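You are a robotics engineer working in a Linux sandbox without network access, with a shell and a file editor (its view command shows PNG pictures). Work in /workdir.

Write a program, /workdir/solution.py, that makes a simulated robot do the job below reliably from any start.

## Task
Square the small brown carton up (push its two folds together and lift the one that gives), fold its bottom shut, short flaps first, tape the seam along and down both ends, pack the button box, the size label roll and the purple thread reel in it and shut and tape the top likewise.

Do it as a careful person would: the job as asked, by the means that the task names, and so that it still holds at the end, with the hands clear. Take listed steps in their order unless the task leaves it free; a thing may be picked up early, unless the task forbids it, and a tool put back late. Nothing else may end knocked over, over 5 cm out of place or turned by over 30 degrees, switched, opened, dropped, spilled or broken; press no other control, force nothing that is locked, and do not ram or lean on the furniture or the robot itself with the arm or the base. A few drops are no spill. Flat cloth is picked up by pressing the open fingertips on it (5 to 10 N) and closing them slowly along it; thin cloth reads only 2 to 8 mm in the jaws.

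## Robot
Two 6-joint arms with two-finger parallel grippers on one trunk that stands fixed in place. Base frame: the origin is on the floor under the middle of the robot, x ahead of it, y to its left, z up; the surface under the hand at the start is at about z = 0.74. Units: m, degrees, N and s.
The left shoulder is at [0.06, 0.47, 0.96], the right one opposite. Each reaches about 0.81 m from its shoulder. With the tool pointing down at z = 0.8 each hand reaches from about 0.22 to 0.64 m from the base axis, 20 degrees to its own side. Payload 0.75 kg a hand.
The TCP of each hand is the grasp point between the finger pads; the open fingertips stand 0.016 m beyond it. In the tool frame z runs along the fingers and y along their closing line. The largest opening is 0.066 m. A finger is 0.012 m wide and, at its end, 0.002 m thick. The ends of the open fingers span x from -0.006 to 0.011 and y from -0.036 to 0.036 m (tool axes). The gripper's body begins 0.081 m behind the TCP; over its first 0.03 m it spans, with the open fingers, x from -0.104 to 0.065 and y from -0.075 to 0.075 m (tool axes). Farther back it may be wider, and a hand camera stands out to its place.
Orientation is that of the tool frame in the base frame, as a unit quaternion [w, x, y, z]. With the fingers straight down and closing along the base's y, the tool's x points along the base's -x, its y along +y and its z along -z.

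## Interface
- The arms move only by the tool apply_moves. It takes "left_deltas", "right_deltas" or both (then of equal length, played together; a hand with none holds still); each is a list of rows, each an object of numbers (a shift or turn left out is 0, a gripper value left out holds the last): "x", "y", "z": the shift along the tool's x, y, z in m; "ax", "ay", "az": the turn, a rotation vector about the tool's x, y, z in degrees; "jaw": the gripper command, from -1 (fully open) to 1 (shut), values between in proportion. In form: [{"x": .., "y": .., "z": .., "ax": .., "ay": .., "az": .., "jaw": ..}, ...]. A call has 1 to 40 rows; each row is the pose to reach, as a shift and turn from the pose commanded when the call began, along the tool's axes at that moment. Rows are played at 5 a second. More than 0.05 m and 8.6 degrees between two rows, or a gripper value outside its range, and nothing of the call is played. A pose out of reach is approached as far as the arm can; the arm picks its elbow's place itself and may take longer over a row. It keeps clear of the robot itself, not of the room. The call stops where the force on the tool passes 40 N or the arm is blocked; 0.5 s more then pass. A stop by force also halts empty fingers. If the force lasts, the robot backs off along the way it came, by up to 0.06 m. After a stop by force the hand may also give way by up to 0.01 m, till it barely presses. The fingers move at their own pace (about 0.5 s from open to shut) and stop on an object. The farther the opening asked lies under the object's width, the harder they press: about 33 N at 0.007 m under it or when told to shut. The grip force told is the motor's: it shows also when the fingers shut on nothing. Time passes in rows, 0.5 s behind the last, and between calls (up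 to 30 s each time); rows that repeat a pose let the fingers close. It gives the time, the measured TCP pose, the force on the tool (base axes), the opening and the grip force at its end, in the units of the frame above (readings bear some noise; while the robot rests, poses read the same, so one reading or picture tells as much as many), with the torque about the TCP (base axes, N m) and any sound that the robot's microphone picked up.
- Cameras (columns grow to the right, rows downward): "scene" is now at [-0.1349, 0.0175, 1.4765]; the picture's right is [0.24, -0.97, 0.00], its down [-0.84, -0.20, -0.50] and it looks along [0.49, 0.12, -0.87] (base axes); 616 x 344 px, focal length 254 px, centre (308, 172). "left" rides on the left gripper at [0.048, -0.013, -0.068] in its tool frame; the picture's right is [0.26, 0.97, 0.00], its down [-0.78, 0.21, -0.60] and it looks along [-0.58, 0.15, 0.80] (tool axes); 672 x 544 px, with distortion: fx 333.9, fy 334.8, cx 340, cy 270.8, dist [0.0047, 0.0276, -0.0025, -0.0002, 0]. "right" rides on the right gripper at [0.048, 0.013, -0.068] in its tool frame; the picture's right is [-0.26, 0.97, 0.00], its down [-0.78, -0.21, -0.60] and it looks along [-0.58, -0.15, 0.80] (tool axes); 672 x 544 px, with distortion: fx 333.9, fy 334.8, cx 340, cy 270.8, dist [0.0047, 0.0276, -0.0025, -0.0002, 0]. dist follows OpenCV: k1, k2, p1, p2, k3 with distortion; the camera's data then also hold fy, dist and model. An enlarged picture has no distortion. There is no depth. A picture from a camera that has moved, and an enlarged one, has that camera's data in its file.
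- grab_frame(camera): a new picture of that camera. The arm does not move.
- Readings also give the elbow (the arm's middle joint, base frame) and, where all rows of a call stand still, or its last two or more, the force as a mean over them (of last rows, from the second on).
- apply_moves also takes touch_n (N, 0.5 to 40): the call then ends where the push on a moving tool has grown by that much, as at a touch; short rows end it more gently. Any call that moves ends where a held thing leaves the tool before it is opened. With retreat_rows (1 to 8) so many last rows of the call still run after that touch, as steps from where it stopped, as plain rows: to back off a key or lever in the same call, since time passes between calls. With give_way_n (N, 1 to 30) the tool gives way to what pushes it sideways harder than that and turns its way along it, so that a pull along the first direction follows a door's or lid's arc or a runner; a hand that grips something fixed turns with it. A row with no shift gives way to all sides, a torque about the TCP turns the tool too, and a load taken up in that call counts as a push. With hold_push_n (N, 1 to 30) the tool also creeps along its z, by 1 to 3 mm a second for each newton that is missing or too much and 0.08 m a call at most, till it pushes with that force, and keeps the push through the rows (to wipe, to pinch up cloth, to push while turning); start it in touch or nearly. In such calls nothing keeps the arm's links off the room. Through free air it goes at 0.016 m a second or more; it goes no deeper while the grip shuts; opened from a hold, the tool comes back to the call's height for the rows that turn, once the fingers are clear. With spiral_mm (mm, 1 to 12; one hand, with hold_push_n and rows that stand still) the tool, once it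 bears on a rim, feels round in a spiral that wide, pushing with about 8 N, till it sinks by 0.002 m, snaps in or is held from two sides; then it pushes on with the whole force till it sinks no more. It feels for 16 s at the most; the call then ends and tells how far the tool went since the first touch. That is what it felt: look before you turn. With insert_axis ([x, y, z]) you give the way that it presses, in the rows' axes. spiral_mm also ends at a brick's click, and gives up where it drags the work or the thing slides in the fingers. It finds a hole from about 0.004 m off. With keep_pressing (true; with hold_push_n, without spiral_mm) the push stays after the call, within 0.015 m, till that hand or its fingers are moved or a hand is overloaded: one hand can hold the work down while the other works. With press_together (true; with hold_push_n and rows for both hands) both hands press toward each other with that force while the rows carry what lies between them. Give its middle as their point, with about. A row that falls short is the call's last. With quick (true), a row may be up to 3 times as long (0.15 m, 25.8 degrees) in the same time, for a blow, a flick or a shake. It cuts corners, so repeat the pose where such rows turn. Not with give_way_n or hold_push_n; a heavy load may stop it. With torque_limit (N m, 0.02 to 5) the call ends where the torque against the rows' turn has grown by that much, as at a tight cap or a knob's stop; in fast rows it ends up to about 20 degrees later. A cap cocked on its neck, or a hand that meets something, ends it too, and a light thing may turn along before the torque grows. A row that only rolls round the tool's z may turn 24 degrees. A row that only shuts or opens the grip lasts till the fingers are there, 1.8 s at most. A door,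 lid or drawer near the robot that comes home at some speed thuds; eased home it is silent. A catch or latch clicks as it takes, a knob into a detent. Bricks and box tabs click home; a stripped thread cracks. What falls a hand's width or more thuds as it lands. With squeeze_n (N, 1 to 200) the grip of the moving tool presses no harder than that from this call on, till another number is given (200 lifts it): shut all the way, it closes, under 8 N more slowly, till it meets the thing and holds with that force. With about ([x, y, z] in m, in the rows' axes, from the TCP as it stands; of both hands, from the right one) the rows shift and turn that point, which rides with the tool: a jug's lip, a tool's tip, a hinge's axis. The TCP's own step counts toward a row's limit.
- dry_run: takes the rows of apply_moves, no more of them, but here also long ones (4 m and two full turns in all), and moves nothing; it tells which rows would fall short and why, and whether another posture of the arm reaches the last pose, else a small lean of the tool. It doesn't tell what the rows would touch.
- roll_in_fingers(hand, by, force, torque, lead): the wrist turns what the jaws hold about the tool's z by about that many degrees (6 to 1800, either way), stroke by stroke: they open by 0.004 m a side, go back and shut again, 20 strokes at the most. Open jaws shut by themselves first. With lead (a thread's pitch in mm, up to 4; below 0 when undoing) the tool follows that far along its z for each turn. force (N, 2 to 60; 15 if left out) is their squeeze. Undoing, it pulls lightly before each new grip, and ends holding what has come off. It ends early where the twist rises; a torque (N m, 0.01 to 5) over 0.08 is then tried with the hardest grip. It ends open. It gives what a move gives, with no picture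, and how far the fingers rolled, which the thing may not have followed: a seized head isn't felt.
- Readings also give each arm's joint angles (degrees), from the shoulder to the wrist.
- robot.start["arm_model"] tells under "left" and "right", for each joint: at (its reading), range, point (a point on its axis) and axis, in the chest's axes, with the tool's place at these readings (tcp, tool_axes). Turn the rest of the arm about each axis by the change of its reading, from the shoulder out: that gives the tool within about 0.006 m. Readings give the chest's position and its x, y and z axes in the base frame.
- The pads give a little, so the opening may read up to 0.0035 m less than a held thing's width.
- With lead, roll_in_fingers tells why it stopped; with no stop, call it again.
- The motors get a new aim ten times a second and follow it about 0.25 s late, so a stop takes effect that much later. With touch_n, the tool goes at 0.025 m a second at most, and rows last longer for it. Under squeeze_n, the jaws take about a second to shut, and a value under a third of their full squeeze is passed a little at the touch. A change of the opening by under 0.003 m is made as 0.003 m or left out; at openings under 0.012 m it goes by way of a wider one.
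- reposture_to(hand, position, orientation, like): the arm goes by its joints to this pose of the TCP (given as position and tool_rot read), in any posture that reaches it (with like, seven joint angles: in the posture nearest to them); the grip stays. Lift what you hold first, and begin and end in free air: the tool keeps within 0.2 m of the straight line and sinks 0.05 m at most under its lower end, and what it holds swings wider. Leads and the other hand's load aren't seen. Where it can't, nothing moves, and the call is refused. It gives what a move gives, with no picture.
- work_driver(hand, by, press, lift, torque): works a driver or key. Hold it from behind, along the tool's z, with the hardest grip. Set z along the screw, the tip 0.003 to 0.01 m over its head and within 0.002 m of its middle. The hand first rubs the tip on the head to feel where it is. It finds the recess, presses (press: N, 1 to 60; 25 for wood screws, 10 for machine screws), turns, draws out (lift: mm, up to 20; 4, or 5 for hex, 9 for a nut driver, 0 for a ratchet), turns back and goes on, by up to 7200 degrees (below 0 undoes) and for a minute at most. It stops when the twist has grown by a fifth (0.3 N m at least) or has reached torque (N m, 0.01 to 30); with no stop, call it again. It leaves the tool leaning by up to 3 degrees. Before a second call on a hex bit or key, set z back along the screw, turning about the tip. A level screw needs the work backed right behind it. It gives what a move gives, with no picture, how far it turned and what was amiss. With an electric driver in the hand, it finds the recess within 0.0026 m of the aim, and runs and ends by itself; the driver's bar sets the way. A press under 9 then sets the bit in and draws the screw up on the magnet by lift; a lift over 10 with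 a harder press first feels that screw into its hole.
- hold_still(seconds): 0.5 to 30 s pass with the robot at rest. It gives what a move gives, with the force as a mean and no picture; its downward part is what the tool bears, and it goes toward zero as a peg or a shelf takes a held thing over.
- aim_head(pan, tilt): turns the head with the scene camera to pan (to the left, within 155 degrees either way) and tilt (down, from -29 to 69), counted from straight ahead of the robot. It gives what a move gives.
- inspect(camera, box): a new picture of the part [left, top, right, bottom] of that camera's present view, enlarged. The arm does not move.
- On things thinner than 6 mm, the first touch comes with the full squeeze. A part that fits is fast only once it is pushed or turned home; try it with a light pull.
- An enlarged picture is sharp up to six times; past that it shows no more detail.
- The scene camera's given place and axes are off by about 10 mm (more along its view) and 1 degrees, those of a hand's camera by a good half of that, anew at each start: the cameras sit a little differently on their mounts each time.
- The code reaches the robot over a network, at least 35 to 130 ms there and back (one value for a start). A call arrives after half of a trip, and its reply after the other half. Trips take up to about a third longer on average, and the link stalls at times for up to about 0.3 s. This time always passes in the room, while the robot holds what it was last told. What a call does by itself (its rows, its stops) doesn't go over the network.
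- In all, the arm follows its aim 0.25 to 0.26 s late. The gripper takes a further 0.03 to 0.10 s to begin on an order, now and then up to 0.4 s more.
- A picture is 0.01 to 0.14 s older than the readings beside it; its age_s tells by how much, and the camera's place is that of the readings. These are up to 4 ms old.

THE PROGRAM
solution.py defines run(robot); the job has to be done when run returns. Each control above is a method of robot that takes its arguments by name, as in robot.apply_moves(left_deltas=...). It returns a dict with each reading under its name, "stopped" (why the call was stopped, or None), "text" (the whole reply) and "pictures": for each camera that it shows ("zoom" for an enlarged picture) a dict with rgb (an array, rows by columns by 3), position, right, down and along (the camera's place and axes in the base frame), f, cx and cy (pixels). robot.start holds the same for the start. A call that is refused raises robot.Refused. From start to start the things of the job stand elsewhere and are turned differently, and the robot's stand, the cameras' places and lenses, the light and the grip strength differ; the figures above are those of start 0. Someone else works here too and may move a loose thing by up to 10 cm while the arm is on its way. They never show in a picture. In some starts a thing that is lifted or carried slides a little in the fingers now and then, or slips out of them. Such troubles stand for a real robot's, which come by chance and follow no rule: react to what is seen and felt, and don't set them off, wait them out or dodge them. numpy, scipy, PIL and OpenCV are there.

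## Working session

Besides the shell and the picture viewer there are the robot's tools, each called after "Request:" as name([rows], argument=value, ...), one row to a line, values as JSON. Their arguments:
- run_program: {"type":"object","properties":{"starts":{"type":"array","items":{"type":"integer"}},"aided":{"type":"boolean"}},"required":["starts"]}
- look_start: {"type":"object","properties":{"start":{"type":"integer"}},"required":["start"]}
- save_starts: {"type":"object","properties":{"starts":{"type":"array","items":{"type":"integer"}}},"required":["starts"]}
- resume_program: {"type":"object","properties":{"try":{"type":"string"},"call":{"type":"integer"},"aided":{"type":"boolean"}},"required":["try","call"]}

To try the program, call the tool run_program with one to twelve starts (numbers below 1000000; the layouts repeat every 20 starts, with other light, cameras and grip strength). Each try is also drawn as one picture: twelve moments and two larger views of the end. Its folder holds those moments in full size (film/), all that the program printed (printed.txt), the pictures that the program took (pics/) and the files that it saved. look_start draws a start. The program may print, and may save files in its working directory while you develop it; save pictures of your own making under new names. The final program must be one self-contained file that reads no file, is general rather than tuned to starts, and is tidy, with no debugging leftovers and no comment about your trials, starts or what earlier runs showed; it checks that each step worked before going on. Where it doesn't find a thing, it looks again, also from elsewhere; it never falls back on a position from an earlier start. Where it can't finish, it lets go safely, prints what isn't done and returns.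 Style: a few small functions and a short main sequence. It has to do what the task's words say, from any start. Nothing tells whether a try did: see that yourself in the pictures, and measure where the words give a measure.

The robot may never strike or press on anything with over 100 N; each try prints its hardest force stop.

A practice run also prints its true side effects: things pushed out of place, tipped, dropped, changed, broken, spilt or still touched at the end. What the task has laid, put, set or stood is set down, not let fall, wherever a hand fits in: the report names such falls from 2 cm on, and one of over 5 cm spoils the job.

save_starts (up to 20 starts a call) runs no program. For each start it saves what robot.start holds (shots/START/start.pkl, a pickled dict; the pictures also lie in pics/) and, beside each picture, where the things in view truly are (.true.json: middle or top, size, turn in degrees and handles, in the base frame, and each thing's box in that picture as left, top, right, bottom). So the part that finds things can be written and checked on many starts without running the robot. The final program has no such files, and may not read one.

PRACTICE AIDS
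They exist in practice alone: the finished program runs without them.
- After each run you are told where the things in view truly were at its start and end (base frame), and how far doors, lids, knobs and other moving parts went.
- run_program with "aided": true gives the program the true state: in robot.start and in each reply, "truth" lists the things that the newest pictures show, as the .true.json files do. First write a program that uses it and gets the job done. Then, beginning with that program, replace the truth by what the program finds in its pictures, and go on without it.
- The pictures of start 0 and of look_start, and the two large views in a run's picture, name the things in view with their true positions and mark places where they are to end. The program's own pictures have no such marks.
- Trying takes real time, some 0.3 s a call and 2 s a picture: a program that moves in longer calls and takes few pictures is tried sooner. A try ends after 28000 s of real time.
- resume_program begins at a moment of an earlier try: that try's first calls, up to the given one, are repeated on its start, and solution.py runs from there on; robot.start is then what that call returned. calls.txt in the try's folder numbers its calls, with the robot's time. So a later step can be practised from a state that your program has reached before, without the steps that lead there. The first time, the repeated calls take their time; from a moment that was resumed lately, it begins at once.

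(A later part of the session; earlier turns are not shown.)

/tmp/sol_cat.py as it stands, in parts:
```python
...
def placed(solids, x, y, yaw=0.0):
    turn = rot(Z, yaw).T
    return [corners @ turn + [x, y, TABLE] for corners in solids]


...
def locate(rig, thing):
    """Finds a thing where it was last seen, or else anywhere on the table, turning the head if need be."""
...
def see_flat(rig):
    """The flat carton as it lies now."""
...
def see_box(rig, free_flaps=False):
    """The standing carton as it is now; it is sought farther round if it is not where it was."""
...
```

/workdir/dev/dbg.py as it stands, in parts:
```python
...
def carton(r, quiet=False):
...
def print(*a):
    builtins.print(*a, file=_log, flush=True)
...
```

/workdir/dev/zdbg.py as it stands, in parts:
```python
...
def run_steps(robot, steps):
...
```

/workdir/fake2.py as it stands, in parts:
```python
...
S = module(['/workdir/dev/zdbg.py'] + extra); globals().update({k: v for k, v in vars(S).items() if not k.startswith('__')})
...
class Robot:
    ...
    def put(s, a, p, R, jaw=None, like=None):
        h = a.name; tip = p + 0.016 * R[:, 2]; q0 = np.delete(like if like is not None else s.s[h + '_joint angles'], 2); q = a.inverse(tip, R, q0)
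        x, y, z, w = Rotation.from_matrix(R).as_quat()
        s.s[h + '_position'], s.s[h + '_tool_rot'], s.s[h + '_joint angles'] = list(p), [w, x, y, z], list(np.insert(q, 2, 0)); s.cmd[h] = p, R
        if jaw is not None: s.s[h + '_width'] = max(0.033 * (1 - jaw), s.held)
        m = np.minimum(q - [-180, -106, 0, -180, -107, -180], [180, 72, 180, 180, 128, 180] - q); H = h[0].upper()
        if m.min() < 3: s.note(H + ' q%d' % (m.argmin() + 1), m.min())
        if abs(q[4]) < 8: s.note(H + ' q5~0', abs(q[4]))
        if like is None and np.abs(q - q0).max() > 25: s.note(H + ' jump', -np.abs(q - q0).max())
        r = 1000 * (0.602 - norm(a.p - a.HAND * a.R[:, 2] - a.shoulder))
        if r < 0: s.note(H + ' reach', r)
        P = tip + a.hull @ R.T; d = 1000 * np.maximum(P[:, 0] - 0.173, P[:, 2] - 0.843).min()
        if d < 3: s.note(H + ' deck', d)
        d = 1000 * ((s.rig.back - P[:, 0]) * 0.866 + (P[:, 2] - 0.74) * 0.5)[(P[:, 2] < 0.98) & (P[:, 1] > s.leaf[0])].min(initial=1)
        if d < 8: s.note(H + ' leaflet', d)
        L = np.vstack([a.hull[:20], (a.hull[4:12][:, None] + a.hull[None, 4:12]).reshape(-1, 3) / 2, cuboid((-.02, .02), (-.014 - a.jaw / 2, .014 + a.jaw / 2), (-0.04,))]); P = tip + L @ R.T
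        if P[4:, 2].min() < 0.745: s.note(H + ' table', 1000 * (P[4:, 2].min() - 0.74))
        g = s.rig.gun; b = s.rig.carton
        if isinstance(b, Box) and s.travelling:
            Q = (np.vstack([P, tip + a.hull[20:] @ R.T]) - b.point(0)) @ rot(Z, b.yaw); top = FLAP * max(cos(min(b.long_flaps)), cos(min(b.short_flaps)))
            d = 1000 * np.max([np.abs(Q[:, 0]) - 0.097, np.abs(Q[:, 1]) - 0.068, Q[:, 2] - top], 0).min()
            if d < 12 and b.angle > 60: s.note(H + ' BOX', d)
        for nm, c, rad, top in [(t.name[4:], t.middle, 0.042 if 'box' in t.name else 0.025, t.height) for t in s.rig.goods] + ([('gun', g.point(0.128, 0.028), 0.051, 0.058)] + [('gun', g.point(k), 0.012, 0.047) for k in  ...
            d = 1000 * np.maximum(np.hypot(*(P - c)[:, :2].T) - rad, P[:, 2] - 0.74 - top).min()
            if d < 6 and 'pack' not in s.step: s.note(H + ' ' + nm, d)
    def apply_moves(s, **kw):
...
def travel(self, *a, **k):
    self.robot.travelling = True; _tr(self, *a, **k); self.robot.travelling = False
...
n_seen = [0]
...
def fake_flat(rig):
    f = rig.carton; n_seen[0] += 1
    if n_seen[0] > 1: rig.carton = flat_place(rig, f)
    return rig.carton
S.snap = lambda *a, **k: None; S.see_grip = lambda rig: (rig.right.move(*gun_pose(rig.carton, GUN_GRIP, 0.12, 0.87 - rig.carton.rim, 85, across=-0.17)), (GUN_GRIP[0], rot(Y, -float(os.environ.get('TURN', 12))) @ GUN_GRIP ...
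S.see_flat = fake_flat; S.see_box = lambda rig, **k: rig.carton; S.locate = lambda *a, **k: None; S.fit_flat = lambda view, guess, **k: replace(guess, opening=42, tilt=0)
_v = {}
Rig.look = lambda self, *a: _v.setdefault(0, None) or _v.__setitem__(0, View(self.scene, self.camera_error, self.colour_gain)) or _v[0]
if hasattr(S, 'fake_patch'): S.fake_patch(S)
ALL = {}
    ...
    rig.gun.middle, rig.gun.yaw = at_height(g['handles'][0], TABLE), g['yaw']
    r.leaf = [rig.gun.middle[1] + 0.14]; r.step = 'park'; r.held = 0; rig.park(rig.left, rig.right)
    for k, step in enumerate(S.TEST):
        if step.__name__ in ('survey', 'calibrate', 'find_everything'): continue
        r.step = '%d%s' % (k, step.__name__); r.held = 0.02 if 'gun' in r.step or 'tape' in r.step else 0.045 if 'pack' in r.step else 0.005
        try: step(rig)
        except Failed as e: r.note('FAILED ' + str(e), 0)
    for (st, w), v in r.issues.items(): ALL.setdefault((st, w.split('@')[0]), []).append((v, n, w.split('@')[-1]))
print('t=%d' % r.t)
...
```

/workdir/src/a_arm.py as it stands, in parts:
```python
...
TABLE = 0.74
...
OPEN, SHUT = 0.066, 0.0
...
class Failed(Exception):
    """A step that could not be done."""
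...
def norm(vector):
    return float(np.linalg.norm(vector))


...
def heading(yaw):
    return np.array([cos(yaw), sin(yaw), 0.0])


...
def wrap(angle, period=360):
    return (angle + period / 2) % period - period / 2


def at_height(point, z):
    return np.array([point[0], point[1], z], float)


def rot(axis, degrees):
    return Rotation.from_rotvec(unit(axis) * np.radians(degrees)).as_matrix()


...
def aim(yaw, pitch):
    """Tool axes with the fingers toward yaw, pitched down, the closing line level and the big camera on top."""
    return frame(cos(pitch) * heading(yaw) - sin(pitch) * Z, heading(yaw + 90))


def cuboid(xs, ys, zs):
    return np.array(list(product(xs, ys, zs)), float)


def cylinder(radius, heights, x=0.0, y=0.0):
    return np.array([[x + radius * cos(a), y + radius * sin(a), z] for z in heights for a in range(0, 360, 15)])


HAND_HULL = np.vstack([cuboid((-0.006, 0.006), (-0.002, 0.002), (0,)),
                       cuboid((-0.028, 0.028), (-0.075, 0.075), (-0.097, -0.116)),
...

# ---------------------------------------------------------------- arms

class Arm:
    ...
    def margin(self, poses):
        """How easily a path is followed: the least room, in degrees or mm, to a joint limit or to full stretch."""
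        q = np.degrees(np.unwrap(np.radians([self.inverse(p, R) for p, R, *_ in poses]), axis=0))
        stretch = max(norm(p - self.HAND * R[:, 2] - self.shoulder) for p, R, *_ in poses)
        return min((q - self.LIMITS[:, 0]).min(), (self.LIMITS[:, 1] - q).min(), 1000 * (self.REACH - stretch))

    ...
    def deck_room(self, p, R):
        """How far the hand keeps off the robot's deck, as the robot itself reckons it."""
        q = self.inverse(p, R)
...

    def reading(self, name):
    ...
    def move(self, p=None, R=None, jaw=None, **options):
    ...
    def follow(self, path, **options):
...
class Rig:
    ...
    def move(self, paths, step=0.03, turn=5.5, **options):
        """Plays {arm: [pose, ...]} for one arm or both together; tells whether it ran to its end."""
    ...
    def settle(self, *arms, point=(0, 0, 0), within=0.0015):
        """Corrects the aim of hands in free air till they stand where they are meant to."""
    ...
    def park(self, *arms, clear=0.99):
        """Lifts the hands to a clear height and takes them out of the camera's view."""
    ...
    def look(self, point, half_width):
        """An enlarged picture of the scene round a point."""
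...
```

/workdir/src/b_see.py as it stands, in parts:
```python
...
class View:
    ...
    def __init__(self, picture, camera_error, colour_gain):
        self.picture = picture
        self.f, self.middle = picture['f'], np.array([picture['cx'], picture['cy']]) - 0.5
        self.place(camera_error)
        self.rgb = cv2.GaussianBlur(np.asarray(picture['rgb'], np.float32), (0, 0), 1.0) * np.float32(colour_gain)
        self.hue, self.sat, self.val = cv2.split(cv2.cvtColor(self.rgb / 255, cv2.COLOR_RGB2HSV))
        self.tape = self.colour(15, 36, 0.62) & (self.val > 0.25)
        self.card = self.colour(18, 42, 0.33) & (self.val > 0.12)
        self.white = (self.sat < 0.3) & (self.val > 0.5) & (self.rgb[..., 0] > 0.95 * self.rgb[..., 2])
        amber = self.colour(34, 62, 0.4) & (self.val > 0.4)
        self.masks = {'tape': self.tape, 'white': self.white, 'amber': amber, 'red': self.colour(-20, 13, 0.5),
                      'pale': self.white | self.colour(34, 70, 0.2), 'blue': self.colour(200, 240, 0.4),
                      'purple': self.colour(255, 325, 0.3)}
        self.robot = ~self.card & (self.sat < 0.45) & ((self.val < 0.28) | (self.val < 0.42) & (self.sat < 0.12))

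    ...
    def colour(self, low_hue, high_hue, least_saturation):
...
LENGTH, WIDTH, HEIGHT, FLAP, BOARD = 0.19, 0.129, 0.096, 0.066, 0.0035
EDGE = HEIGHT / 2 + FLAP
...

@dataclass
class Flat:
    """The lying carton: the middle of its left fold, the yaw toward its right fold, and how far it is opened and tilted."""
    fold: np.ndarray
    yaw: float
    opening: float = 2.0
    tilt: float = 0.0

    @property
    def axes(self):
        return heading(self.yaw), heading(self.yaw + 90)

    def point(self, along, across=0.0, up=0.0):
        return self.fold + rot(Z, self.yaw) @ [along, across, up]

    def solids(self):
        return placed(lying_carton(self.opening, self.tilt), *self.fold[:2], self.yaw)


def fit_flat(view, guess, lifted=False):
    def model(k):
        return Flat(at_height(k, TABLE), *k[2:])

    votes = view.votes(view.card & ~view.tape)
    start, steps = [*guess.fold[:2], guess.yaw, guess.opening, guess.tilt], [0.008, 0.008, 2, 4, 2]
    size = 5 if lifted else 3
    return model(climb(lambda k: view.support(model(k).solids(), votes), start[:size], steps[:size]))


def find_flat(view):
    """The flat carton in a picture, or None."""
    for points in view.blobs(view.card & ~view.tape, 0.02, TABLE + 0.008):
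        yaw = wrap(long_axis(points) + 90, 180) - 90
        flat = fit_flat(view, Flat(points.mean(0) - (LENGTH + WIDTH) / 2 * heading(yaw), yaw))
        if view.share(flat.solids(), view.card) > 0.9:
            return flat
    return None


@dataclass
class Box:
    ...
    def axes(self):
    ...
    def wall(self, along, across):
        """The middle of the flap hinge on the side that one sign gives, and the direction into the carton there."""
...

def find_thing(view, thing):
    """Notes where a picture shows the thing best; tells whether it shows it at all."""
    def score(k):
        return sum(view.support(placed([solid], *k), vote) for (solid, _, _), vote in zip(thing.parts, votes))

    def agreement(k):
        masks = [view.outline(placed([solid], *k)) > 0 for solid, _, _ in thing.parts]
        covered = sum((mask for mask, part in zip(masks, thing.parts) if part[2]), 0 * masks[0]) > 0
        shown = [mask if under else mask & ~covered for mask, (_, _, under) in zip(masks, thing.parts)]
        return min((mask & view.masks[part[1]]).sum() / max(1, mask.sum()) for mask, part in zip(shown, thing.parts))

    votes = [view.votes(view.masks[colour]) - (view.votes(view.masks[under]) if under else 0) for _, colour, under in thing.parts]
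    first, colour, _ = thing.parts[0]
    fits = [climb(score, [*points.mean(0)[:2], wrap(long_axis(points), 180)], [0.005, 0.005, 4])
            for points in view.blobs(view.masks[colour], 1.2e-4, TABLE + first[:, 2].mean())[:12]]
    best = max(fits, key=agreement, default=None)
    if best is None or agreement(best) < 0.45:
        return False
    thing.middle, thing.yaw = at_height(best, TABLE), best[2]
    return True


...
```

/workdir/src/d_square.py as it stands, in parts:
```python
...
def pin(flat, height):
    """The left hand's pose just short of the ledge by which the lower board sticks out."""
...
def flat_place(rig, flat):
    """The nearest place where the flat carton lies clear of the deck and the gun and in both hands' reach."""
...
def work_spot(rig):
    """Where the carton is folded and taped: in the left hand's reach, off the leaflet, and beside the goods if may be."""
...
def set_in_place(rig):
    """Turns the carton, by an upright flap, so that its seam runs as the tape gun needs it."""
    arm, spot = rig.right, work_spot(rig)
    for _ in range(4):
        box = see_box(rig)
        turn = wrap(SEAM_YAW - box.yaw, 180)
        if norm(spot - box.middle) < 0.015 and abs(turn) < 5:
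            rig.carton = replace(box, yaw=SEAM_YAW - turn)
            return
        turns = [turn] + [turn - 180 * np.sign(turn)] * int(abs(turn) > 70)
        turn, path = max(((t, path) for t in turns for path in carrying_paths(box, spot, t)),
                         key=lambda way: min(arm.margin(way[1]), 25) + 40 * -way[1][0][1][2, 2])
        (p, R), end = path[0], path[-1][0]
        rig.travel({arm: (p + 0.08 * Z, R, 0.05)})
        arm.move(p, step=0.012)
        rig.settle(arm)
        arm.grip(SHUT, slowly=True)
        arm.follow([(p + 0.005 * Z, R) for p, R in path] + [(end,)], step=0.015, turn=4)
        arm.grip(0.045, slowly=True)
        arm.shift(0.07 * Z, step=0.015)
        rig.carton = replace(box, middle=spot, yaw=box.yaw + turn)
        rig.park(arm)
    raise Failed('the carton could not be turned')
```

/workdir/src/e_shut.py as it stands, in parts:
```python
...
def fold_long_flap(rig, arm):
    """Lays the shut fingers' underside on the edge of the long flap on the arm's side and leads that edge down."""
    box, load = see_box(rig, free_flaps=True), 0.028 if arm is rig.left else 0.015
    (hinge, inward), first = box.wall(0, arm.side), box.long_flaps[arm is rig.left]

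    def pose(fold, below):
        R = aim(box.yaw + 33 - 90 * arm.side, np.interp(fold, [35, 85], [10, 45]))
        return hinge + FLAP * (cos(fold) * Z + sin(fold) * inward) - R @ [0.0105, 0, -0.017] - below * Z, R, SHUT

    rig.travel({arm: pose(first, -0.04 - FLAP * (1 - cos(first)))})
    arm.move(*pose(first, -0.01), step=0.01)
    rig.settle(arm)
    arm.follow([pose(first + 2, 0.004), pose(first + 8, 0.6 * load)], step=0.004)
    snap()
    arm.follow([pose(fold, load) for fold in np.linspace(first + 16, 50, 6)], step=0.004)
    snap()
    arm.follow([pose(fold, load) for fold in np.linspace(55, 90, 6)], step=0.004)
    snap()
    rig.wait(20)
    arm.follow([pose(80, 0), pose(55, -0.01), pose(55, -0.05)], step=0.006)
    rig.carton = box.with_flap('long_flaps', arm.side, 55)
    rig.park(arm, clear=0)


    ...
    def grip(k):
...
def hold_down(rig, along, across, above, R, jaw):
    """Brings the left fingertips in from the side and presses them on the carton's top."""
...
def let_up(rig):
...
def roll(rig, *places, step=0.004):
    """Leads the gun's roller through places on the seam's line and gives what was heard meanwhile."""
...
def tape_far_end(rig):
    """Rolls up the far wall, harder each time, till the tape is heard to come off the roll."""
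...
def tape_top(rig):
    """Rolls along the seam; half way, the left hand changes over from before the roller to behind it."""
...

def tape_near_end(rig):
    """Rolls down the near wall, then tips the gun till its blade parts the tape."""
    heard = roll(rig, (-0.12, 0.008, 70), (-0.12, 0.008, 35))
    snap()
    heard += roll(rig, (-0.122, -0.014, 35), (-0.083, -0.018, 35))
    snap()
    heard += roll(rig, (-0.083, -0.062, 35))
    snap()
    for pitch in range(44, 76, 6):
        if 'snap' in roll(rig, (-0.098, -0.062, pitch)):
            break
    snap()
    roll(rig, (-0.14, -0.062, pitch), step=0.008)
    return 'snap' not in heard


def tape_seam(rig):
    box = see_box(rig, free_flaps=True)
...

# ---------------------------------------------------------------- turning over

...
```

```bash
cd /workdir && python3 - <<'E'
import re
s=open('src/a_arm.py').read()
a=s.index('HAND_HULL = '); b=s.index('# ---------------------------------------------------------------- arms')
s=s[:a]+'''# points on the open fingers, their rail, the small camera and the big one
HAND_HULL = np.vstack([*(cuboid(np.linspace(-1, 1, 3) * (0.005 + 0.4 * d), (-0.036 - d / 3, 0.036 + d / 3), (-d,)) for d in (0, 0.02, 0.04)),
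                       cuboid((-0.028, 0.028), np.linspace(-0.075, 0.075, 7), (-0.097, -0.116)),
                       cuboid((0.065,), (-0.028, 0, 0.028), (-0.084, -0.116)),
                       cuboid((-0.11, -0.07), (-0.035, 0, 0.035), (-0.116, -0.156))])


'''+s[b:]
open('src/a_arm.py','w').write(s)

s=open('src/b_see.py').read()
a=s.index('@dataclass\nclass Thing'); b=s.index('def find_thing')
s=s[:a].rstrip('\n')+'''


@dataclass
class Thing:
    """A loose thing: its size, its parts (each with its colour and the colour that it covers),
    its place on the carton's floor, and where it was last seen."""
    name: str
    size: tuple
    parts: list
    slot: tuple = None
    middle: np.ndarray = None
    yaw: float = 0.0

    @property
    def round(self):
        return self.size[0] == self.size[1]

    def point(self, along=0.0, across=0.0, up=0.0):
        return self.middle + rot(Z, self.yaw) @ [along, across, up]

    def gap(self, points):
        """How near some points come to it."""
        x, y, z = np.abs((points - self.middle) @ rot(Z, self.yaw)).T
        beside = np.hypot(x, y) - self.size[0] / 2 if self.round else np.maximum(x - self.size[0] / 2, y - self.size[1] / 2)
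        return np.maximum(beside, z - self.size[2]).min()


def reel():
    parts = [(cylinder(0.0205, (0.004, 0.056)), 'purple', None), (cylinder(0.022, (0.055, 0.058)), 'pale', 'purple')]
    return Thing('the thread reel', (0.044, 0.044, 0.058), parts, (0.017, -0.034))


def label_roll():
    parts = [(cylinder(0.0115, (0.03,)), 'amber', 'white'), (cylinder(0.025, (0, 0.03)), 'white', None)]
    return Thing('the label roll', (0.05, 0.05, 0.03), parts, (0.034, 0.032))


def button_box():
    parts = [(cuboid((-0.0375, 0.0375), (-0.024, 0.024), (0, 0.032)), 'blue', None),
             (cuboid((-0.031, 0.031), (-0.018, 0.018), (0.032,)), 'white', 'blue')]
    return Thing('the button box', (0.075, 0.048, 0.032), parts, (-0.036, 0.02))


def tape_gun():
    parts = [(cuboid((-0.06, 0.067), (-0.009, 0.009), (0.013, 0.045)), 'red', None),
             (cylinder(0.0505, (0.004, 0.054), 0.128, 0.0275), 'tape', None),
             (cylinder(0.036, (0.053,), 0.128, 0.0275), 'red', 'tape')]
    return Thing('the tape gun', (0.12, 0.022, 0.047), parts)


'''+s[b:]
s=s.replace('''        self.robot = ~self.card''','''        self.table = self.colour(180, 240, 0.07) & (self.sat < 0.38) & (self.val > 0.2)
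        self.robot = ~self.card''')
open('src/b_see.py','w').write(s)

s=open('src/e_shut.py').read()
s=re.sub(r' *snap\(\)\n','',s)
s=s.replace('''    arm.follow([pose(first + 2, 0.004), pose(first + 8, 0.6 * load)], step=0.004)
    arm.follow([pose(fold, load) for fold in np.linspace(first + 16, 50, 6)], step=0.004)
    arm.follow([pose(fold, load) for fold in np.linspace(55, 90, 6)], step=0.004)
''','''    arm.follow([pose(first + 2, 0.004), pose(first + 8, 0.6 * load)], step=0.004)
    arm.follow([pose(fold, load) for fold in np.linspace(first + 16, 90, 12)], step=0.004)
''')
a=s.index('def tape_near_end'); b=s.index('# ---------------------------------------------------------------- turning over')
s=s[:a]+'''def tape_near_end(rig):
    """Turns the gun round the edge and rolls down the near wall."""
    return 'snap' not in roll(rig, (-0.12, 0.008, 70), (-0.12, 0.008, 35), (-0.122, -0.014, 35), (-0.083, -0.018, 35), (-0.083, -0.06, 35))


def tape_seam(rig):
    box = see_box(rig, free_flaps=True)
    hold_down(rig, -0.05, 0, 0.07, aim(box.yaw - 47, 38), OPEN)
    rig.carton = replace(box, long_flaps=(90, 90))
    taped = tape_far_end(rig) and tape_top(rig) and tape_near_end(rig)
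    roll(rig, (-0.135, -0.06, 45), (-0.15, 0, 60), (-0.15, 0.06, 65), step=0.008)
    let_up(rig)
    rig.park(rig.left, clear=0)
    return taped


'''+s[b:]
open('src/e_shut.py','w').write(s)
E
cat > src/f_goods.py <<'E'


# ---------------------------------------------------------------- handling the goods

CARRY_HEIGHT = 0.975


def grasp(thing, yaw, pitch):
    """The hand's pose on a thing's top; a long thing is taken nearer to its far end."""
    length, width, height = thing.size
    return thing.point(up=height - 0.016) + 0.4 * (length - width) * heading(yaw), aim(yaw, pitch)


def grasp_yaws(thing):
    return thing.yaw + np.arange(0, 360, 20 if thing.round else 180)


def ease(rig, arm, thing, yaw, pitch):
    """The least room, in mm or degrees, that a grasp leaves to the arm's limits and to the things around."""
    p, R = grasp(thing, yaw, pitch)
    hand, others = p + HAND_HULL @ R.T, [other for other in rig.goods if other.name != thing.name]
    if isinstance(rig.carton, Box):
        others.append(Thing('', (LENGTH + 0.01, WIDTH + 0.01, HEIGHT + FLAP), [], None, rig.carton.middle, rig.carton.yaw))
    leaflet = (rig.back + 0.55 * (hand[:, 2] - TABLE) - hand[:, 0])[hand[:, 2] > 0.83].min()
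    return min(arm.margin([(p, R)]) + 3, 1000 * min(leaflet, arm.deck_room(p, R), *(other.gap(hand) for other in others)))


def holds(arm, thing):
    return abs(arm.reading('width') - thing.size[1]) < 0.008


def pick_up(rig, arm, thing, yaw, pitch):
    """Grips a thing, unless it has moved meanwhile, and lifts it; tells whether it came along."""
    (p, R), seen = grasp(thing, yaw, pitch), thing.middle
    rig.travel({arm: (at_height(p, CARRY_HEIGHT), R, OPEN)})
    arm.move(p + 0.06 * Z, R)
    rig.settle(arm)
    find_thing(rig.look(seen, 0.25), thing)
    if norm(thing.middle - seen) < 0.012 and arm.move(p, step=0.008):
        arm.grip(SHUT, slowly=True)
    arm.follow([(p + 0.05 * Z, R), (at_height(p, CARRY_HEIGHT),)], step=0.015)
    return holds(arm, thing)


def set_down(rig, arm, thing, above, pose):
    """Lowers the held thing from a pose above its place and lets go; tells whether it was held till then."""
    p, R = pose
    rig.travel({arm: (at_height(above, CARRY_HEIGHT), R)})
    arm.move(above, R)
    rig.settle(arm)
    arm.follow([(p + 0.06 * Z,), (p,)], step=0.006)
    held = holds(arm, thing)
    arm.grip(thing.size[1] + 0.01, slowly=True)
    arm.follow([(p + 0.06 * Z, R), (above,)], step=0.01)
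    return held


def free_places(rig, thing, keep_clear):
    """The thing at each place of bare table that is clear of some points."""
    view = rig.look(np.array([0.42, 0.06, TABLE]), 0.38)
    outline = cylinder(norm(thing.size[:2]) / 2 - 0.004 * thing.round + 0.003, (TABLE,))
    places = [replace(thing, middle=middle, yaw=60) for middle in cuboid(np.arange(0.26, 0.6, 0.015), np.arange(-0.05, 0.22, 0.015), (TABLE,))]
    return [place for place in places if place.gap(keep_clear) > 0.012
            and view.table[view.outline([outline + at_height(place.middle, 0)]) > 0].mean() > 0.97]


def set_aside(rig, thing, keep_clear):
    """Moves a thing, with either hand, to the free place where the right hand can best take it up again."""
    places = sorted(free_places(rig, thing, keep_clear), key=lambda place: -ease(rig, rig.right, place, 60, 72))[:8]
    ways = []
    for arm, pitch in product((rig.left, rig.right), (80, 70, 60, 50)):
        first, yaw = max((ease(rig, arm, thing, yaw, pitch), yaw) for yaw in grasp_yaws(thing))
        for rank, place in enumerate(places):
            second, last_yaw = max((ease(rig, arm, place, yaw, pitch), yaw) for yaw in grasp_yaws(place))
            ways.append((min(first, second, 12) + pitch / 10 - rank / 2, arm, pitch, yaw, place, last_yaw))
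    if not ways:
        raise Failed(f'there is no free place for {thing.name}')
    _, arm, pitch, yaw, place, last_yaw = max(ways, key=lambda way: way[0])
    if pick_up(rig, arm, thing, yaw, pitch):
        p, R = grasp(place, last_yaw, pitch)
        set_down(rig, arm, thing, p + 0.08 * Z, (p - 0.002 * Z, R))
        thing.middle, thing.yaw = place.middle, place.yaw
    rig.park(arm)
    locate(rig, thing)


def make_room(rig):
    """Moves the goods off the places that the carton and the left hand are going to need."""
    flat, spot = flat_place(rig, see_flat(rig)), work_spot(rig)
    p, R = pin(flat, 0.007)
    needed = np.vstack([p + HAND_HULL @ R.T, *(cylinder(radius, (TABLE,), *spot[:2]) for radius in (0.05, 0.09, 0.122)),
                        *(flat.point(along, across) for along, across in product((0, 0.03, 0.06), np.linspace(-EDGE, EDGE, 13)))])
    for thing in rig.goods:
        for _ in range(3):
            if thing.gap(needed) < 0.004:
                set_aside(rig, thing, needed)
    rig.spot = work_spot(rig)


def packing_poses(box, thing, yaw, pitch):
    """The hand's poses that stand the held thing in its slot, leaning so that the hand fits between the flaps."""
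    (along, across), (p, R) = thing.slot, grasp(thing, yaw, pitch)
    foot, lean = R.T @ (thing.middle - p), rot(box.axes[1], -np.degrees(6.2 * along))
    slot = at_height(box.point(along, across), TABLE + 2 * BOARD + 0.002 + 0.14 * abs(along))
    return [(slot - R @ foot, R) for R in (lean @ aim(box.yaw + np.copysign(90, across) + slack, 80) for slack in (0, 8, -8))]


def put_in(rig, thing, yaw, pitch):
    """Stands the held thing on the carton's floor."""
    arm, over = rig.right, at_height(rig.carton.point(0, -0.1), CARRY_HEIGHT)
    rig.travel({arm: (over, packing_poses(rig.carton, thing, yaw, pitch)[0][1])})
    box = see_box(rig)
    p, R = max(packing_poses(box, thing, yaw, pitch), key=lambda pose: min(5, arm.margin([pose])))
    above = p + (HEIGHT + FLAP + 0.015) * Z - np.copysign(0.014, thing.slot[1]) * box.axes[1]
    return holds(arm, thing) and set_down(rig, arm, thing, above, (p, R))


def pack_thing(rig, thing):
    arm = rig.right
    for _ in range(6):
        locate(rig, thing)
        room, pitch, yaw = max((min(15, ease(rig, arm, thing, yaw, pitch)) + pitch / 10 - 8, pitch, yaw)
                               for yaw in grasp_yaws(thing) for pitch in (88, 80, 72))
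        if room < 3:
            set_aside(rig, thing, cylinder(0.1, (TABLE,), *rig.carton.middle[:2]))
            continue
        packed = pick_up(rig, arm, thing, yaw, pitch) and put_in(rig, thing, yaw, pitch)
        rig.park(arm)
        if packed:
            return
    raise Failed(f'{thing.name} could not be put in')


def pack(rig):
    for thing in sorted(rig.goods, key=lambda thing: norm(thing.middle - rig.right.shoulder)):
        pack_thing(rig, thing)
        rig.goods = [other for other in rig.goods if other is not thing]
E
python3 - <<'E'
s=open('/workdir/src/d_square.py').read()
s=s.replace("    arm, spot = rig.right, work_spot(rig)\n","    arm, spot = rig.right, rig.spot\n")
open('/workdir/src/d_square.py','w').write(s)
s=open('/workdir/fake2.py').read()
s=s.replace("L = np.vstack([a.hull[:20], (a.hull[4:12][:, None] + a.hull[None, 4:12]).reshape(-1, 3) / 2, cuboid((-.02, .02), (-.014 - a.jaw / 2, .014 + a.jaw / 2), (-0.04,))]); P = tip + L @ R.T",
"L = np.vstack([cuboid((-.005, .005), (-.002 - a.jaw / 2, .002 + a.jaw / 2), (0,)), HAND_HULL[18:], cuboid((-.02, .02), (-.014 - a.jaw / 2, .014 + a.jaw / 2), (-0.04,))]); P = tip + L @ R.T")
s=s.replace("a.hull[20:]","a.hull[len(HAND_HULL):]").replace("t.height)","t.size[2])")
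s=s.replace("if d < 6 and 'pack' not in s.step:","if d < 6 and 'pack' not in s.step and 'room' not in s.step:")
s=s.replace("0.045 if 'pack' in r.step else","0.047 if 'pack' in r.step or 'room' in r.step else")
s=s.replace("if hasattr(S, 'fake_patch')","""S.find_thing = lambda *a: True; S.roll_ = S.roll; S.roll = lambda *a, **k: (S.roll_(*a, **k), 'rip')[1]
def fake_places(rig, thing, keep_clear):
    kx, ky = rig.robot.k; rad = norm(thing.size[:2]) / 2 - 0.004 * thing.round + 0.003
    places = [replace(thing, middle=middle, yaw=60) for middle in cuboid(np.arange(0.26, 0.6, 0.015), np.arange(-0.05, 0.22, 0.015), (TABLE,))]
    return [q for q in places if q.gap(keep_clear) > 0.012 and kx - 0.12 + rad < q.middle[0] < rig.back - rad and q.middle[1] < ky - 0.06 - rad and all(o.gap(q.middle[None]) > rad for o in rig.goods)]
S.free_places = fake_places
_pu = S.pick_up; MOVES = []
def pick(rig, arm, thing, yaw, pitch):
    MOVES.append('%s:%s%s(%d,%d)y%d p%d e%d' % (rig.robot.step[-4:], arm.name[0], thing.name[4], *(1000 * thing.middle[:2]), wrap(yaw), pitch, ease(rig, arm, thing, yaw, pitch))); return _pu(rig, arm, thing, yaw, pitch)
S.pick_up = pick
if hasattr(S, 'fake_patch')""")
s=s.replace("    r.leaf = ","    r.k = f[4][0], T.get('green thumb knob', {'centre': [0, 0.11 + 0.05 * round((f[0][1] + 0.215) / 0.05)]})['centre'][1]; MOVES.clear()\n    r.leaf = ")
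s=s.replace("    for (st, w), v in r.issues.items()","    if os.environ.get('MOVES'): print(n, r.k[1], ' '.join(MOVES))\n    for (st, w), v in r.issues.items()")
s=s.replace("    if n_seen[0] > 1: rig.carton","    if n_seen[0] > 2: rig.carton")
s=s.replace("S.see_box = lambda rig, **k: rig.carton;","S.see_box = lambda rig, **k: rig.carton;")
open('/workdir/fake2.py','w').write(s)
E
cat > dev/x2.py <<'E'
CLOSE = [set_in_place, fold_short_flaps, set_in_place, fold_long_flaps, take_gun, tape_seam, put_gun_back]
TEST = [survey, calibrate, find_everything, make_room, open_and_stand, square_up, *CLOSE, turn_over, set_in_place, pack, *CLOSE]
def run(robot): run_steps(robot, TEST)
E
time MOVES=1 python3 fake2.py dev/x2.py 2>&1 | cut -c1-250
```

```text
0 0.26 room:ll(465,52)y-39 p80 e20 pack:rb(364,104)y82 p72 e3 pack:ll(455,114)y-80 p80 e27 pack:rl(320,99)y60 p72 e16 pack:lt(444,179)y1 p80 e39 pack:rt(320,99)y60 p72 e16
1 0.21 room:lb(283,24)y-97 p70 e28 pack:rl(378,90)y28 p72 e7 pack:lb(455,85)y-120 p80 e14 pack:rb(305,99)y60 p72 e15 pack:lt(532,101)y-6 p70 e23 pack:rt(275,99)y40 p80 e15
2 0.31 room:ll(445,86)y-88 p80 e26 pack:lb(325,137)y-84 p80 e5 pack:rb(425,54)y60 p72 e7 pack:ll(395,130)y0 p80 e36 pack:rl(320,99)y60 p72 e16 pack:lt(485,166)y-40 p80 e34 pack:rt(275,99)y40 p80 e15
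3 0.21 room:lt(454,20)y-52 p80 e19 pack:rl(311,56)y-16 p80 e12 pack:lt(395,54)y-80 p80 e13 pack:rt(275,99)y40 p80 e15 pack:lb(437,130)y27 p80 e29 pack:rb(320,85)y60 p72 e17
Traceback (most recent call last):
  File "/workdir/fake2.py", line 100, in <module>
    try: step(rig)
         ~~~~^^^^^
  File "/tmp/sol_cat.py", line 975, in set_in_place
    arm, spot = rig.right, rig.spot
                           ^^^^^^^^
AttributeError: 'Rig' object has no attribute 'spot'
real	0m23.413s
user	0m23.431s
sys	0m0.088s
```

```bash
cd /workdir && python3 - <<'E'
s=open('/workdir/src/f_goods.py').read()
s=s.replace("""    if not ways:
        raise Failed(f'there is no free place for {thing.name}')
""","""    if not ways:
        return
""")
s=s.replace("np.arange(0.26, 0.6, 0.015)","np.arange(0.29, 0.6, 0.015)")
open('/workdir/src/f_goods.py','w').write(s)
s=open('/workdir/fake2.py').read()
s=s.replace("np.arange(0.26, 0.6, 0.015)","np.arange(0.29, 0.6, 0.015)")
s=s.replace("S.free_places = fake_places","""def fp(rig, thing, keep):
    P = fake_places(rig, thing, keep)
    if 'room' in rig.robot.step:
        d = np.array([thing.gap(k[None]) for k in keep]); MOVES.append('[%s %s gap %d n%d]' % (thing.name[4], 'pin' if d.argmin() < len(HAND_HULL) else 'spot' if d.argmin() < len(HAND_HULL) + 72 else 'flat', 1000 * d.min(), len(P)))
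    return P
S.free_places = fp""")
open('/workdir/fake2.py','w').write(s)
E
(for k in 0,1,2,3,4 5,6,7,8,9 10,11,12,13,14 15,16,17,18,19; do MOVES=1 python3 fake2.py dev/x2.py $k > /tmp/f$k.txt 2>&1 & done; wait); nproc; cat /tmp/f0,* /tmp/f5,* /tmp/f10,* /tmp/f15,* | grep "^[0-9]* 0\." | sed 's/pack://g; s/room://g' | cut -c1-260
```

```text
2
0 0.26 [l flat gap -1 n25] ll(465,52)y-39 p80 e20 rb(364,104)y82 p72 e3 ll(455,114)y-80 p80 e27 rl(320,99)y60 p72 e16 lt(444,179)y1 p80 e39 rt(320,99)y60 p72 e16
1 0.21 [b flat gap 0 n2] lb(283,24)y-97 p70 e28 rl(378,90)y28 p72 e7 lb(455,85)y-120 p80 e14 rb(305,99)y60 p72 e15 lt(532,101)y-6 p70 e23 rt(305,114)y80 p72 e16
2 0.31 [l flat gap -17 n20] ll(445,86)y-88 p80 e26 lb(325,137)y-84 p80 e5 rb(425,54)y60 p72 e7 ll(395,130)y0 p80 e36 rl(320,99)y60 p72 e16 lt(485,166)y-40 p80 e34 rt(305,114)y80 p72 e16
3 0.21 [t flat gap -9 n19] lt(454,20)y-52 p80 e19 rl(311,56)y-16 p80 e12 lt(395,54)y-80 p80 e13 rt(320,99)y60 p72 e19 lb(437,130)y27 p80 e29 rb(320,85)y60 p72 e17
4 0.21 [b flat gap 2 n0] [b flat gap 2 n0] [b flat gap 2 n0] rb(285,63)y82 p80 e13 rl(390,70)y53 p80 e3 lt(518,94)y-43 p70 e27 rt(305,114)y80 p72 e16
5 0.21 [b flat gap -15 n8] lb(299,-1)y-90 p80 e28 rb(290,85)y60 p72 e19 rl(407,67)y63 p72 e12 rt(492,35)y54 p72 e5
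6 0.21 [b flat gap -2 n1] rb(369,50)y28 p50 e23 [t flat gap -3 n26] lt(507,40)y0 p70 e13 rt(365,69)y20 p72 e4 ll(498,131)y-27 p80 e26 rl(365,99)y60 p72 e10 rb(560,85)y60 p50 e-18 lb(380,99)y60 p80 e19 lb(455,54)y60 p80 e11 lb(380,99)y60 p80 e19 lb(455,54)y60 p
7 0.36 [b flat gap -15 n8] lb(323,178)y-37 p70 e8 rb(485,39)y60 p60 e12 rb(335,85)y60 p72 e15 ll(447,230)y30 p80 e38 rl(320,85)y60 p72 e19 lt(593,256)y-7 p70 e12 rt(320,85)y60 p80 e15
8 0.21 rl(369,71)y70 p72 e16 rt(497,21)y39 p72 e8 lb(515,116)y68 p70 e-2 rb(320,54)y60 p80 e17
9 0.31 [b flat gap -4 n2] rb(338,154)y15 p50 e-6 rb(515,-5)y60 p72 e4 ll(476,189)y-3 p80 e33 rl(320,69)y40 p80 e15 lt(550,195)y-1 p80 e26 rt(320,69)y40 p80 e18
10 0.21 lb(303,113)y-61 p70 e11 lb(455,24)y-120 p70 e11 rb(305,99)y60 p72 e15 ll(464,99)y-22 p80 e26 rl(320,99)y60 p72 e16 lt(543,99)y2 p70 e14 rt(305,114)y80 p72 e16
11 0.31 [l flat gap 0 n29] ll(542,146)y-25 p70 e26 rl(515,9)y40 p72 e4 lb(450,182)y53 p80 e31 rb(380,85)y60 p72 e9 lt(683,195)y-20 p50 e17 rt(365,85)y60 p72 e17
12 0.11 [t flat gap -3 n20] rt(520,-57)y51 p80 e13 [l spot gap -16 n7] ll(367,-63)y-65 p80 e12 rb(328,20)y-165 p88 e2 rl(410,9)y100 p88 e8 rt(470,-35)y60 p88 e10
13 0.11 [t spot gap -5 n21] lt(391,-43)y-58 p80 e16 [l spot gap -2 n10] rl(294,-40)y39 p80 e32 rt(350,9)y-40 p72 e9 rl(470,-20)y20 p80 e11 lb(572,3)y-18 p50 e7 rb(440,-5)y60 p80 e13
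14 0.16 [t flat gap -1 n13] rt(453,-20)y40 p80 e19 rb(343,44)y-17 p80 e11 rt(410,9)y60 p88 e11 rl(458,54)y47 p72 e6
15 0.26 lb(306,78)y-93 p60 e19 lb(395,145)y60 p80 e20 rb(320,85)y60 p72 e15 rl(432,63)y55 p72 e8 lt(486,164)y-31 p80 e34 rt(305,114)y80 p72 e16
16 0.21 [l flat gap -1 n20] ll(324,35)y13 p80 e29 lt(397,42)y-60 p80 e13 rt(455,39)y60 p72 e13 lb(302,139)y-161 p70 e30 rb(455,24)y60 p72 e11 rl(395,99)y60 p72 e5
17 0.21 [b flat gap -9 n0] [b flat gap -9 n0] [b flat gap -9 n0] [t flat gap 0 n8] lt(444,61)y-19 p80 e26 lb(361,68)y-80 p70 e-5 lb(455,39)y-120 p70 e11 rb(335,85)y60 p72 e15 lt(410,114)y-40 p80 e38 rt(335,99)y60 p72 e17 ll(539,69)y-38 p70 e18 rl(335,99)y60 p7
18 0.26 rb(326,103)y89 p72 e10 rl(444,68)y50 p72 e5 lt(444,143)y-45 p80 e37 rt(320,99)y60 p72 e16
19 0.31 [b flat gap -9 n2] rb(383,146)y47 p50 e8 [t flat gap -11 n39] lt(589,133)y-42 p70 e20 [l flat gap -1 n23] ll(491,146)y-56 p80 e28 rb(545,9)y60 p50 e8 rb(380,85)y60 p72 e9 lt(365,159)y-180 p80 e36 rt(365,85)y60 p72 e17 ll(425,159)y0 p80 e36 rl(365,85)y6
```

```bash
cd /workdir && python3 - <<'E'
s=open('/workdir/src/f_goods.py').read()
a=s.index('def set_aside'); 
s=s[:a]+'''def ways_aside(rig, thing, keep_clear):
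    """The ways to move a thing to a free place, each with its merit: it is easy, and the right hand can take it from there."""
    places = [(min(12, ease(rig, rig.right, place, 60, 72)), place) for place in free_places(rig, thing, keep_clear)]
    for arm, pitch in product((rig.left, rig.right), (80, 70, 60, 50)):
        first, yaw = max((ease(rig, arm, thing, yaw, pitch), yaw) for yaw in grasp_yaws(thing))
        for later, place in sorted(places, key=lambda pair: -pair[0])[:8]:
            second, last_yaw = max((ease(rig, arm, place, yaw, pitch), yaw) for yaw in grasp_yaws(place))
            yield min(first, second, 12) + later / 2 + pitch / 10, arm, thing, yaw, pitch, place, last_yaw


def set_aside(rig, things, keep_clear):
    """Moves the handiest of some things to a free place, if there is one."""
    ways = [way for thing in things for way in ways_aside(rig, thing, keep_clear)]
    if ways:
        _, arm, thing, yaw, pitch, place, last_yaw = max(ways, key=lambda way: way[0])
        if pick_up(rig, arm, thing, yaw, pitch):
            p, R = grasp(place, last_yaw, pitch)
            set_down(rig, arm, thing, p + 0.08 * Z, (p - 0.002 * Z, R))
            thing.middle, thing.yaw = place.middle, place.yaw
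        rig.park(arm)
        locate(rig, thing)


def make_room(rig):
    """Moves the goods off the places that the carton and the left hand are going to need."""
    flat, spot = flat_place(rig, see_flat(rig)), work_spot(rig)
    p, R = pin(flat, 0.007)
    needed = np.vstack([p + HAND_HULL @ R.T, *(cylinder(radius, (TABLE,), *spot[:2]) for radius in (0.05, 0.09, 0.122)),
                        *(flat.point(along, across) for along, across in product((0.025, 0.055), np.linspace(-EDGE, EDGE, 13)))])
    for _ in range(5):
        set_aside(rig, [thing for thing in rig.goods if thing.gap(needed) < 0.004], needed)
    rig.spot = work_spot(rig)


def packing_poses(box, thing, yaw, pitch):
    """The hand's poses that stand the held thing in its slot, leaning so that the hand fits between the flaps."""
    (along, across), (p, R) = thing.slot, grasp(thing, yaw, pitch)
    length, width, _ = thing.size
    foot = cylinder(width / 2, (0,)) if thing.round else cuboid((-length / 2, length / 2), (-width / 2, width / 2), (0,))
    foot = (placed([foot], *thing.middle[:2], thing.yaw)[0] - p) @ R
    for slack in (0, 8, -8):
        R = rot(box.axes[1], -np.degrees(6.2 * along)) @ aim(box.yaw + np.copysign(90, across) + slack, 80)
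        yield at_height(box.point(along, across) - R @ foot.mean(0), TABLE + 2 * BOARD + 0.001 - (foot @ R[2]).min()), R


def put_in(rig, thing, yaw, pitch):
    """Stands the held thing on the carton's floor."""
    def best_pose(box):
        return max(packing_poses(box, thing, yaw, pitch), key=lambda pose: min(5, arm.margin([pose])))

    arm = rig.right
    rig.travel({arm: (at_height(rig.carton.middle, CARRY_HEIGHT), best_pose(rig.carton)[1])})
    box = see_box(rig)
    p, R = best_pose(box)
    above = p + (HEIGHT + FLAP + 0.015) * Z - np.copysign(0.014, thing.slot[1]) * box.axes[1]
    return holds(arm, thing) and set_down(rig, arm, thing, above, (p, R))


def pack(rig):
    """Puts the goods in with the right hand, the handiest first; what it cannot get at is first brought nearer."""
    arm = rig.right
    for _ in range(12):
        for thing in rig.goods:
            locate(rig, thing)
        grasps = [(min(12, ease(rig, arm, thing, yaw, pitch)) - abs(pitch - 80) / 4, thing, yaw, pitch)
                  for thing in rig.goods for yaw in grasp_yaws(thing) for pitch in (88, 80, 72, 64)]
        room, thing, yaw, pitch = max(grasps, key=lambda way: way[0])
        if room < 2:
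            set_aside(rig, rig.goods, cylinder(0.1, (TABLE,), *rig.carton.middle[:2]))
            continue
        if pick_up(rig, arm, thing, yaw, pitch) and put_in(rig, thing, yaw, pitch):
            rig.goods.remove(thing)
        rig.park(arm)
        if not rig.goods:
            return
    raise Failed(' and '.join(thing.name for thing in rig.goods) + ' could not be put in')
'''
open('/workdir/src/f_goods.py','w').write(s)
E
cat > fk.sh <<'E'
#!/bin/bash
cd /workdir; for k in 0,1,2,3,4,5,6,7,8,9 10,11,12,13,14,15,16,17,18,19; do MOVES=1 python3 fake2.py ${1:-dev/x2.py} $k > /tmp/fk$k.txt 2>&1 & done; wait
cat /tmp/fk0,* /tmp/fk10,* | grep "^[0-9]* 0\." | sed 's/pack://g; s/room://g' > /tmp/moves.txt
cat /tmp/fk0,* /tmp/fk10,* | grep -v "^[0-9]* 0\." | sort -n | cut -c1-150
E
chmod +x fk.sh; ./fk.sh; cut -c1-200 /tmp/moves.txt
```

```text
park                 L reach          -5 lay 13 @L reach | lays 13 lines L reach
t=1267
t=1392
3make_room           L reach         -19 lay 12 @1298 | lays 12,13 lines 1298,T1305
4open_and_stand      L button box      2 lay 19 @873 | lays 17,19 lines 873,875
4open_and_stand      L button box     -4 lay 5 @875 | lays 4,5,6,7,9 lines 873,875,879
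4open_and_stand      L deck            0 lay 18 @871 | lays 18 lines 871,872
4open_and_stand      L q2             -1 lay 13 @875 | lays 12,13 lines 873,875,879
4open_and_stand      L table           3 lay 19 @873 | lays 10,11,12,13,14,15,16,17,18,19 lines 873,875
4open_and_stand      L table           3 lay 7 @873 | lays 0,1,2,3,4,5,6,7,8,9 lines 873,875
4open_and_stand      R gun            -3 lay 2 @894 | lays 2 lines 892,894
11tape_seam          L q2              2 lay 6 @1175 | lays 6 lines 1175,1179
11tape_seam          L reach          -3 lay 6 @1179 | lays 6 lines 1174,1179
13turn_over          L thread reel     6 lay 17 @1253 | lays 17 lines 1253
15pack               FAILED the button box and the thread reel and the label roll could not be put in    0 lay 19 @FAILED the button box and the threa
15pack               FAILED the button box could not be put in    0 lay 11 @FAILED the button box could not be put in | lays 11 lines FAILED the butto
15pack               L leaflet       -22 lay 8 @1296 | lays 1,4,7,8 lines 1296,1297,1298
15pack               L leaflet       -58 lay 13 @1296 | lays 10,11,13 lines 1293,1296,1297,1298,1308,1310,1311
15pack               L q2              2 lay 6 @1308 | lays 6,8 lines 1296,1297,1308,1310,1311
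15pack               L reach         -22 lay 11 @1298 | lays 11,13,19 lines 1298
15pack               L reach         -33 lay 8 @1298 | lays 8 lines 1298
15pack               R reach         -34 lay 12 @1298 | lays 10,11,12,13,14,15,16,17,18 lines 1298,T1292
15pack               R reach         -36 lay 4 @1298 | lays 0,1,2,3,4,5,6,7,8,9 lines 1298,T1292
21tape_seam          L q2             -3 lay 12 @1175 | lays 11,12,13,14,19 lines 1175,1179
21tape_seam          L q2             -5 lay 6 @1175 | lays 3,5,6,8 lines 1174,1175,1179
21tape_seam          L reach          -1 lay 6 @1175 | lays 6 lines 1175
21tape_seam          R leaflet         2 lay 15 @1194 | lays 10,13,15,16 lines 1194,1196
21tape_seam          R leaflet         2 lay 4 @1194 | lays 1,2,3,4,5,8 lines 1194,1196
0 0.26 rb(364,104)y82 p64 e12 rl(465,52)y61 p64 e11 lt(444,179)y1 p80 e39 rt(320,99)y60 p80 e10
1 0.21 [b flat gap 3 n5] lb(283,24)y-97 p80 e29 rb(455,54)y60 p64 e11 rl(378,90)y68 p72 e8 lt(532,101)y-6 p70 e23 rt(290,114)y60 p72 e18
2 0.31 rl(445,86)y52 p64 e9 lt(485,166)y-40 p80 e34 rt(410,85)y60 p72 e9 lb(325,137)y-84 p80 e29 rb(410,69)y60 p72 e8
3 0.21 rl(311,56)y64 p80 e20 rt(454,20)y68 p72 e14 lb(437,130)y27 p80 e29 rb(290,69)y60 p80 e17
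4 0.21 rb(285,63)y82 p80 e13 rl(390,70)y53 p80 e3 lt(518,94)y-43 p70 e27 rt(290,114)y60 p72 e15
5 0.21 rl(407,67)y43 p72 e12 rt(492,35)y34 p64 e14 lb(299,-1)y-90 p50 e16 rb(290,85)y60 p80 e13
6 0.21 rt(507,40)y40 p64 e10 ll(498,131)y-47 p80 e26 rl(470,39)y60 p72 e7 lb(369,50)y-152 p60 e18 rb(485,24)y60 p70 e6 rb(380,85)y60 p72 e9
7 0.36 ll(447,230)y30 p80 e38 rl(320,99)y60 p72 e16 lt(593,256)y-7 p70 e12 rt(320,99)y60 p80 e10 lb(323,178)y-37 p80 e23 rb(380,85)y60 p72 e9
8 0.21 rl(369,71)y30 p72 e14 rt(497,21)y19 p64 e13 lb(515,116)y68 p70 e-2 rb(290,69)y60 p80 e17
9 0.31 lt(550,195)y-1 p80 e26 rt(380,99)y60 p72 e10 lb(338,154)y-165 p80 e39 rb(380,85)y60 p72 e9 ll(476,189)y-43 p80 e34 rl(320,99)y60 p72 e16
10 0.21 rb(303,113)y119 p64 e8 ll(464,99)y-22 p80 e26 rl(290,114)y60 p72 e15 lt(543,99)y2 p70 e14 rt(290,114)y60 p72 e15
11 0.31 ll(542,146)y-25 p80 e20 rl(365,99)y60 p72 e10 lt(683,195)y-20 p50 e17 rt(365,99)y60 p72 e13 lb(450,182)y53 p80 e31 lb(380,99)y60 p80 e19 lb(455,54)y60 p80 e11 lb(380,99)y60 p80 e19 lb(455,54)y
12 0.11 [l spot gap -16 n15] ll(367,-63)y-65 p80 e12 rl(440,-5)y-20 p80 e8 rt(520,-57)y91 p80 e6 lb(328,20)y-165 p60 e11 rb(455,-5)y60 p80 e10
13 0.11 [t spot gap -5 n21] [l spot gap -2 n11] lt(391,-43)y-58 p80 e16 [l spot gap -2 n12] ll(294,-40)y-121 p80 e21 rt(320,9)y-60 p72 e12 rl(425,-5)y60 p88 e10 lb(572,3)y-18 p50 e7 rb(455,-5)y60 p80 
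14 0.16 rb(343,44)y-17 p80 e11 rt(453,-20)y40 p88 e10 rl(458,54)y47 p64 e14
15 0.26 rl(432,63)y55 p72 e8 lt(486,164)y-31 p80 e34 rt(380,99)y60 p72 e10 lb(306,78)y-93 p60 e19 rb(380,85)y60 p72 e9
16 0.21 rl(324,35)y-27 p80 e14 rt(397,42)y20 p80 e6 lb(302,139)y-161 p80 e41 rb(335,69)y60 p80 e11
17 0.21 rt(444,61)y61 p72 e4 ll(539,69)y-38 p70 e18 rl(455,54)y60 p72 e5 lb(361,68)y-80 p60 e13 rb(440,54)y60 p72 e6
18 0.26 rb(326,103)y89 p72 e10 rl(444,68)y90 p64 e7 lt(444,143)y-45 p80 e37 rt(320,99)y60 p80 e10
19 0.31 ll(491,146)y-36 p80 e28 ll(425,85)y-40 p80 e18 ll(485,39)y-40 p80 e15 ll(425,85)y-40 p80 e18 ll(485,39)y-40 p80 e15 ll(425,85)y-40 p80 e18 ll(485,39)y-40 p80 e15 ll(425,85)y-40 p80 e18 ll(485,
```

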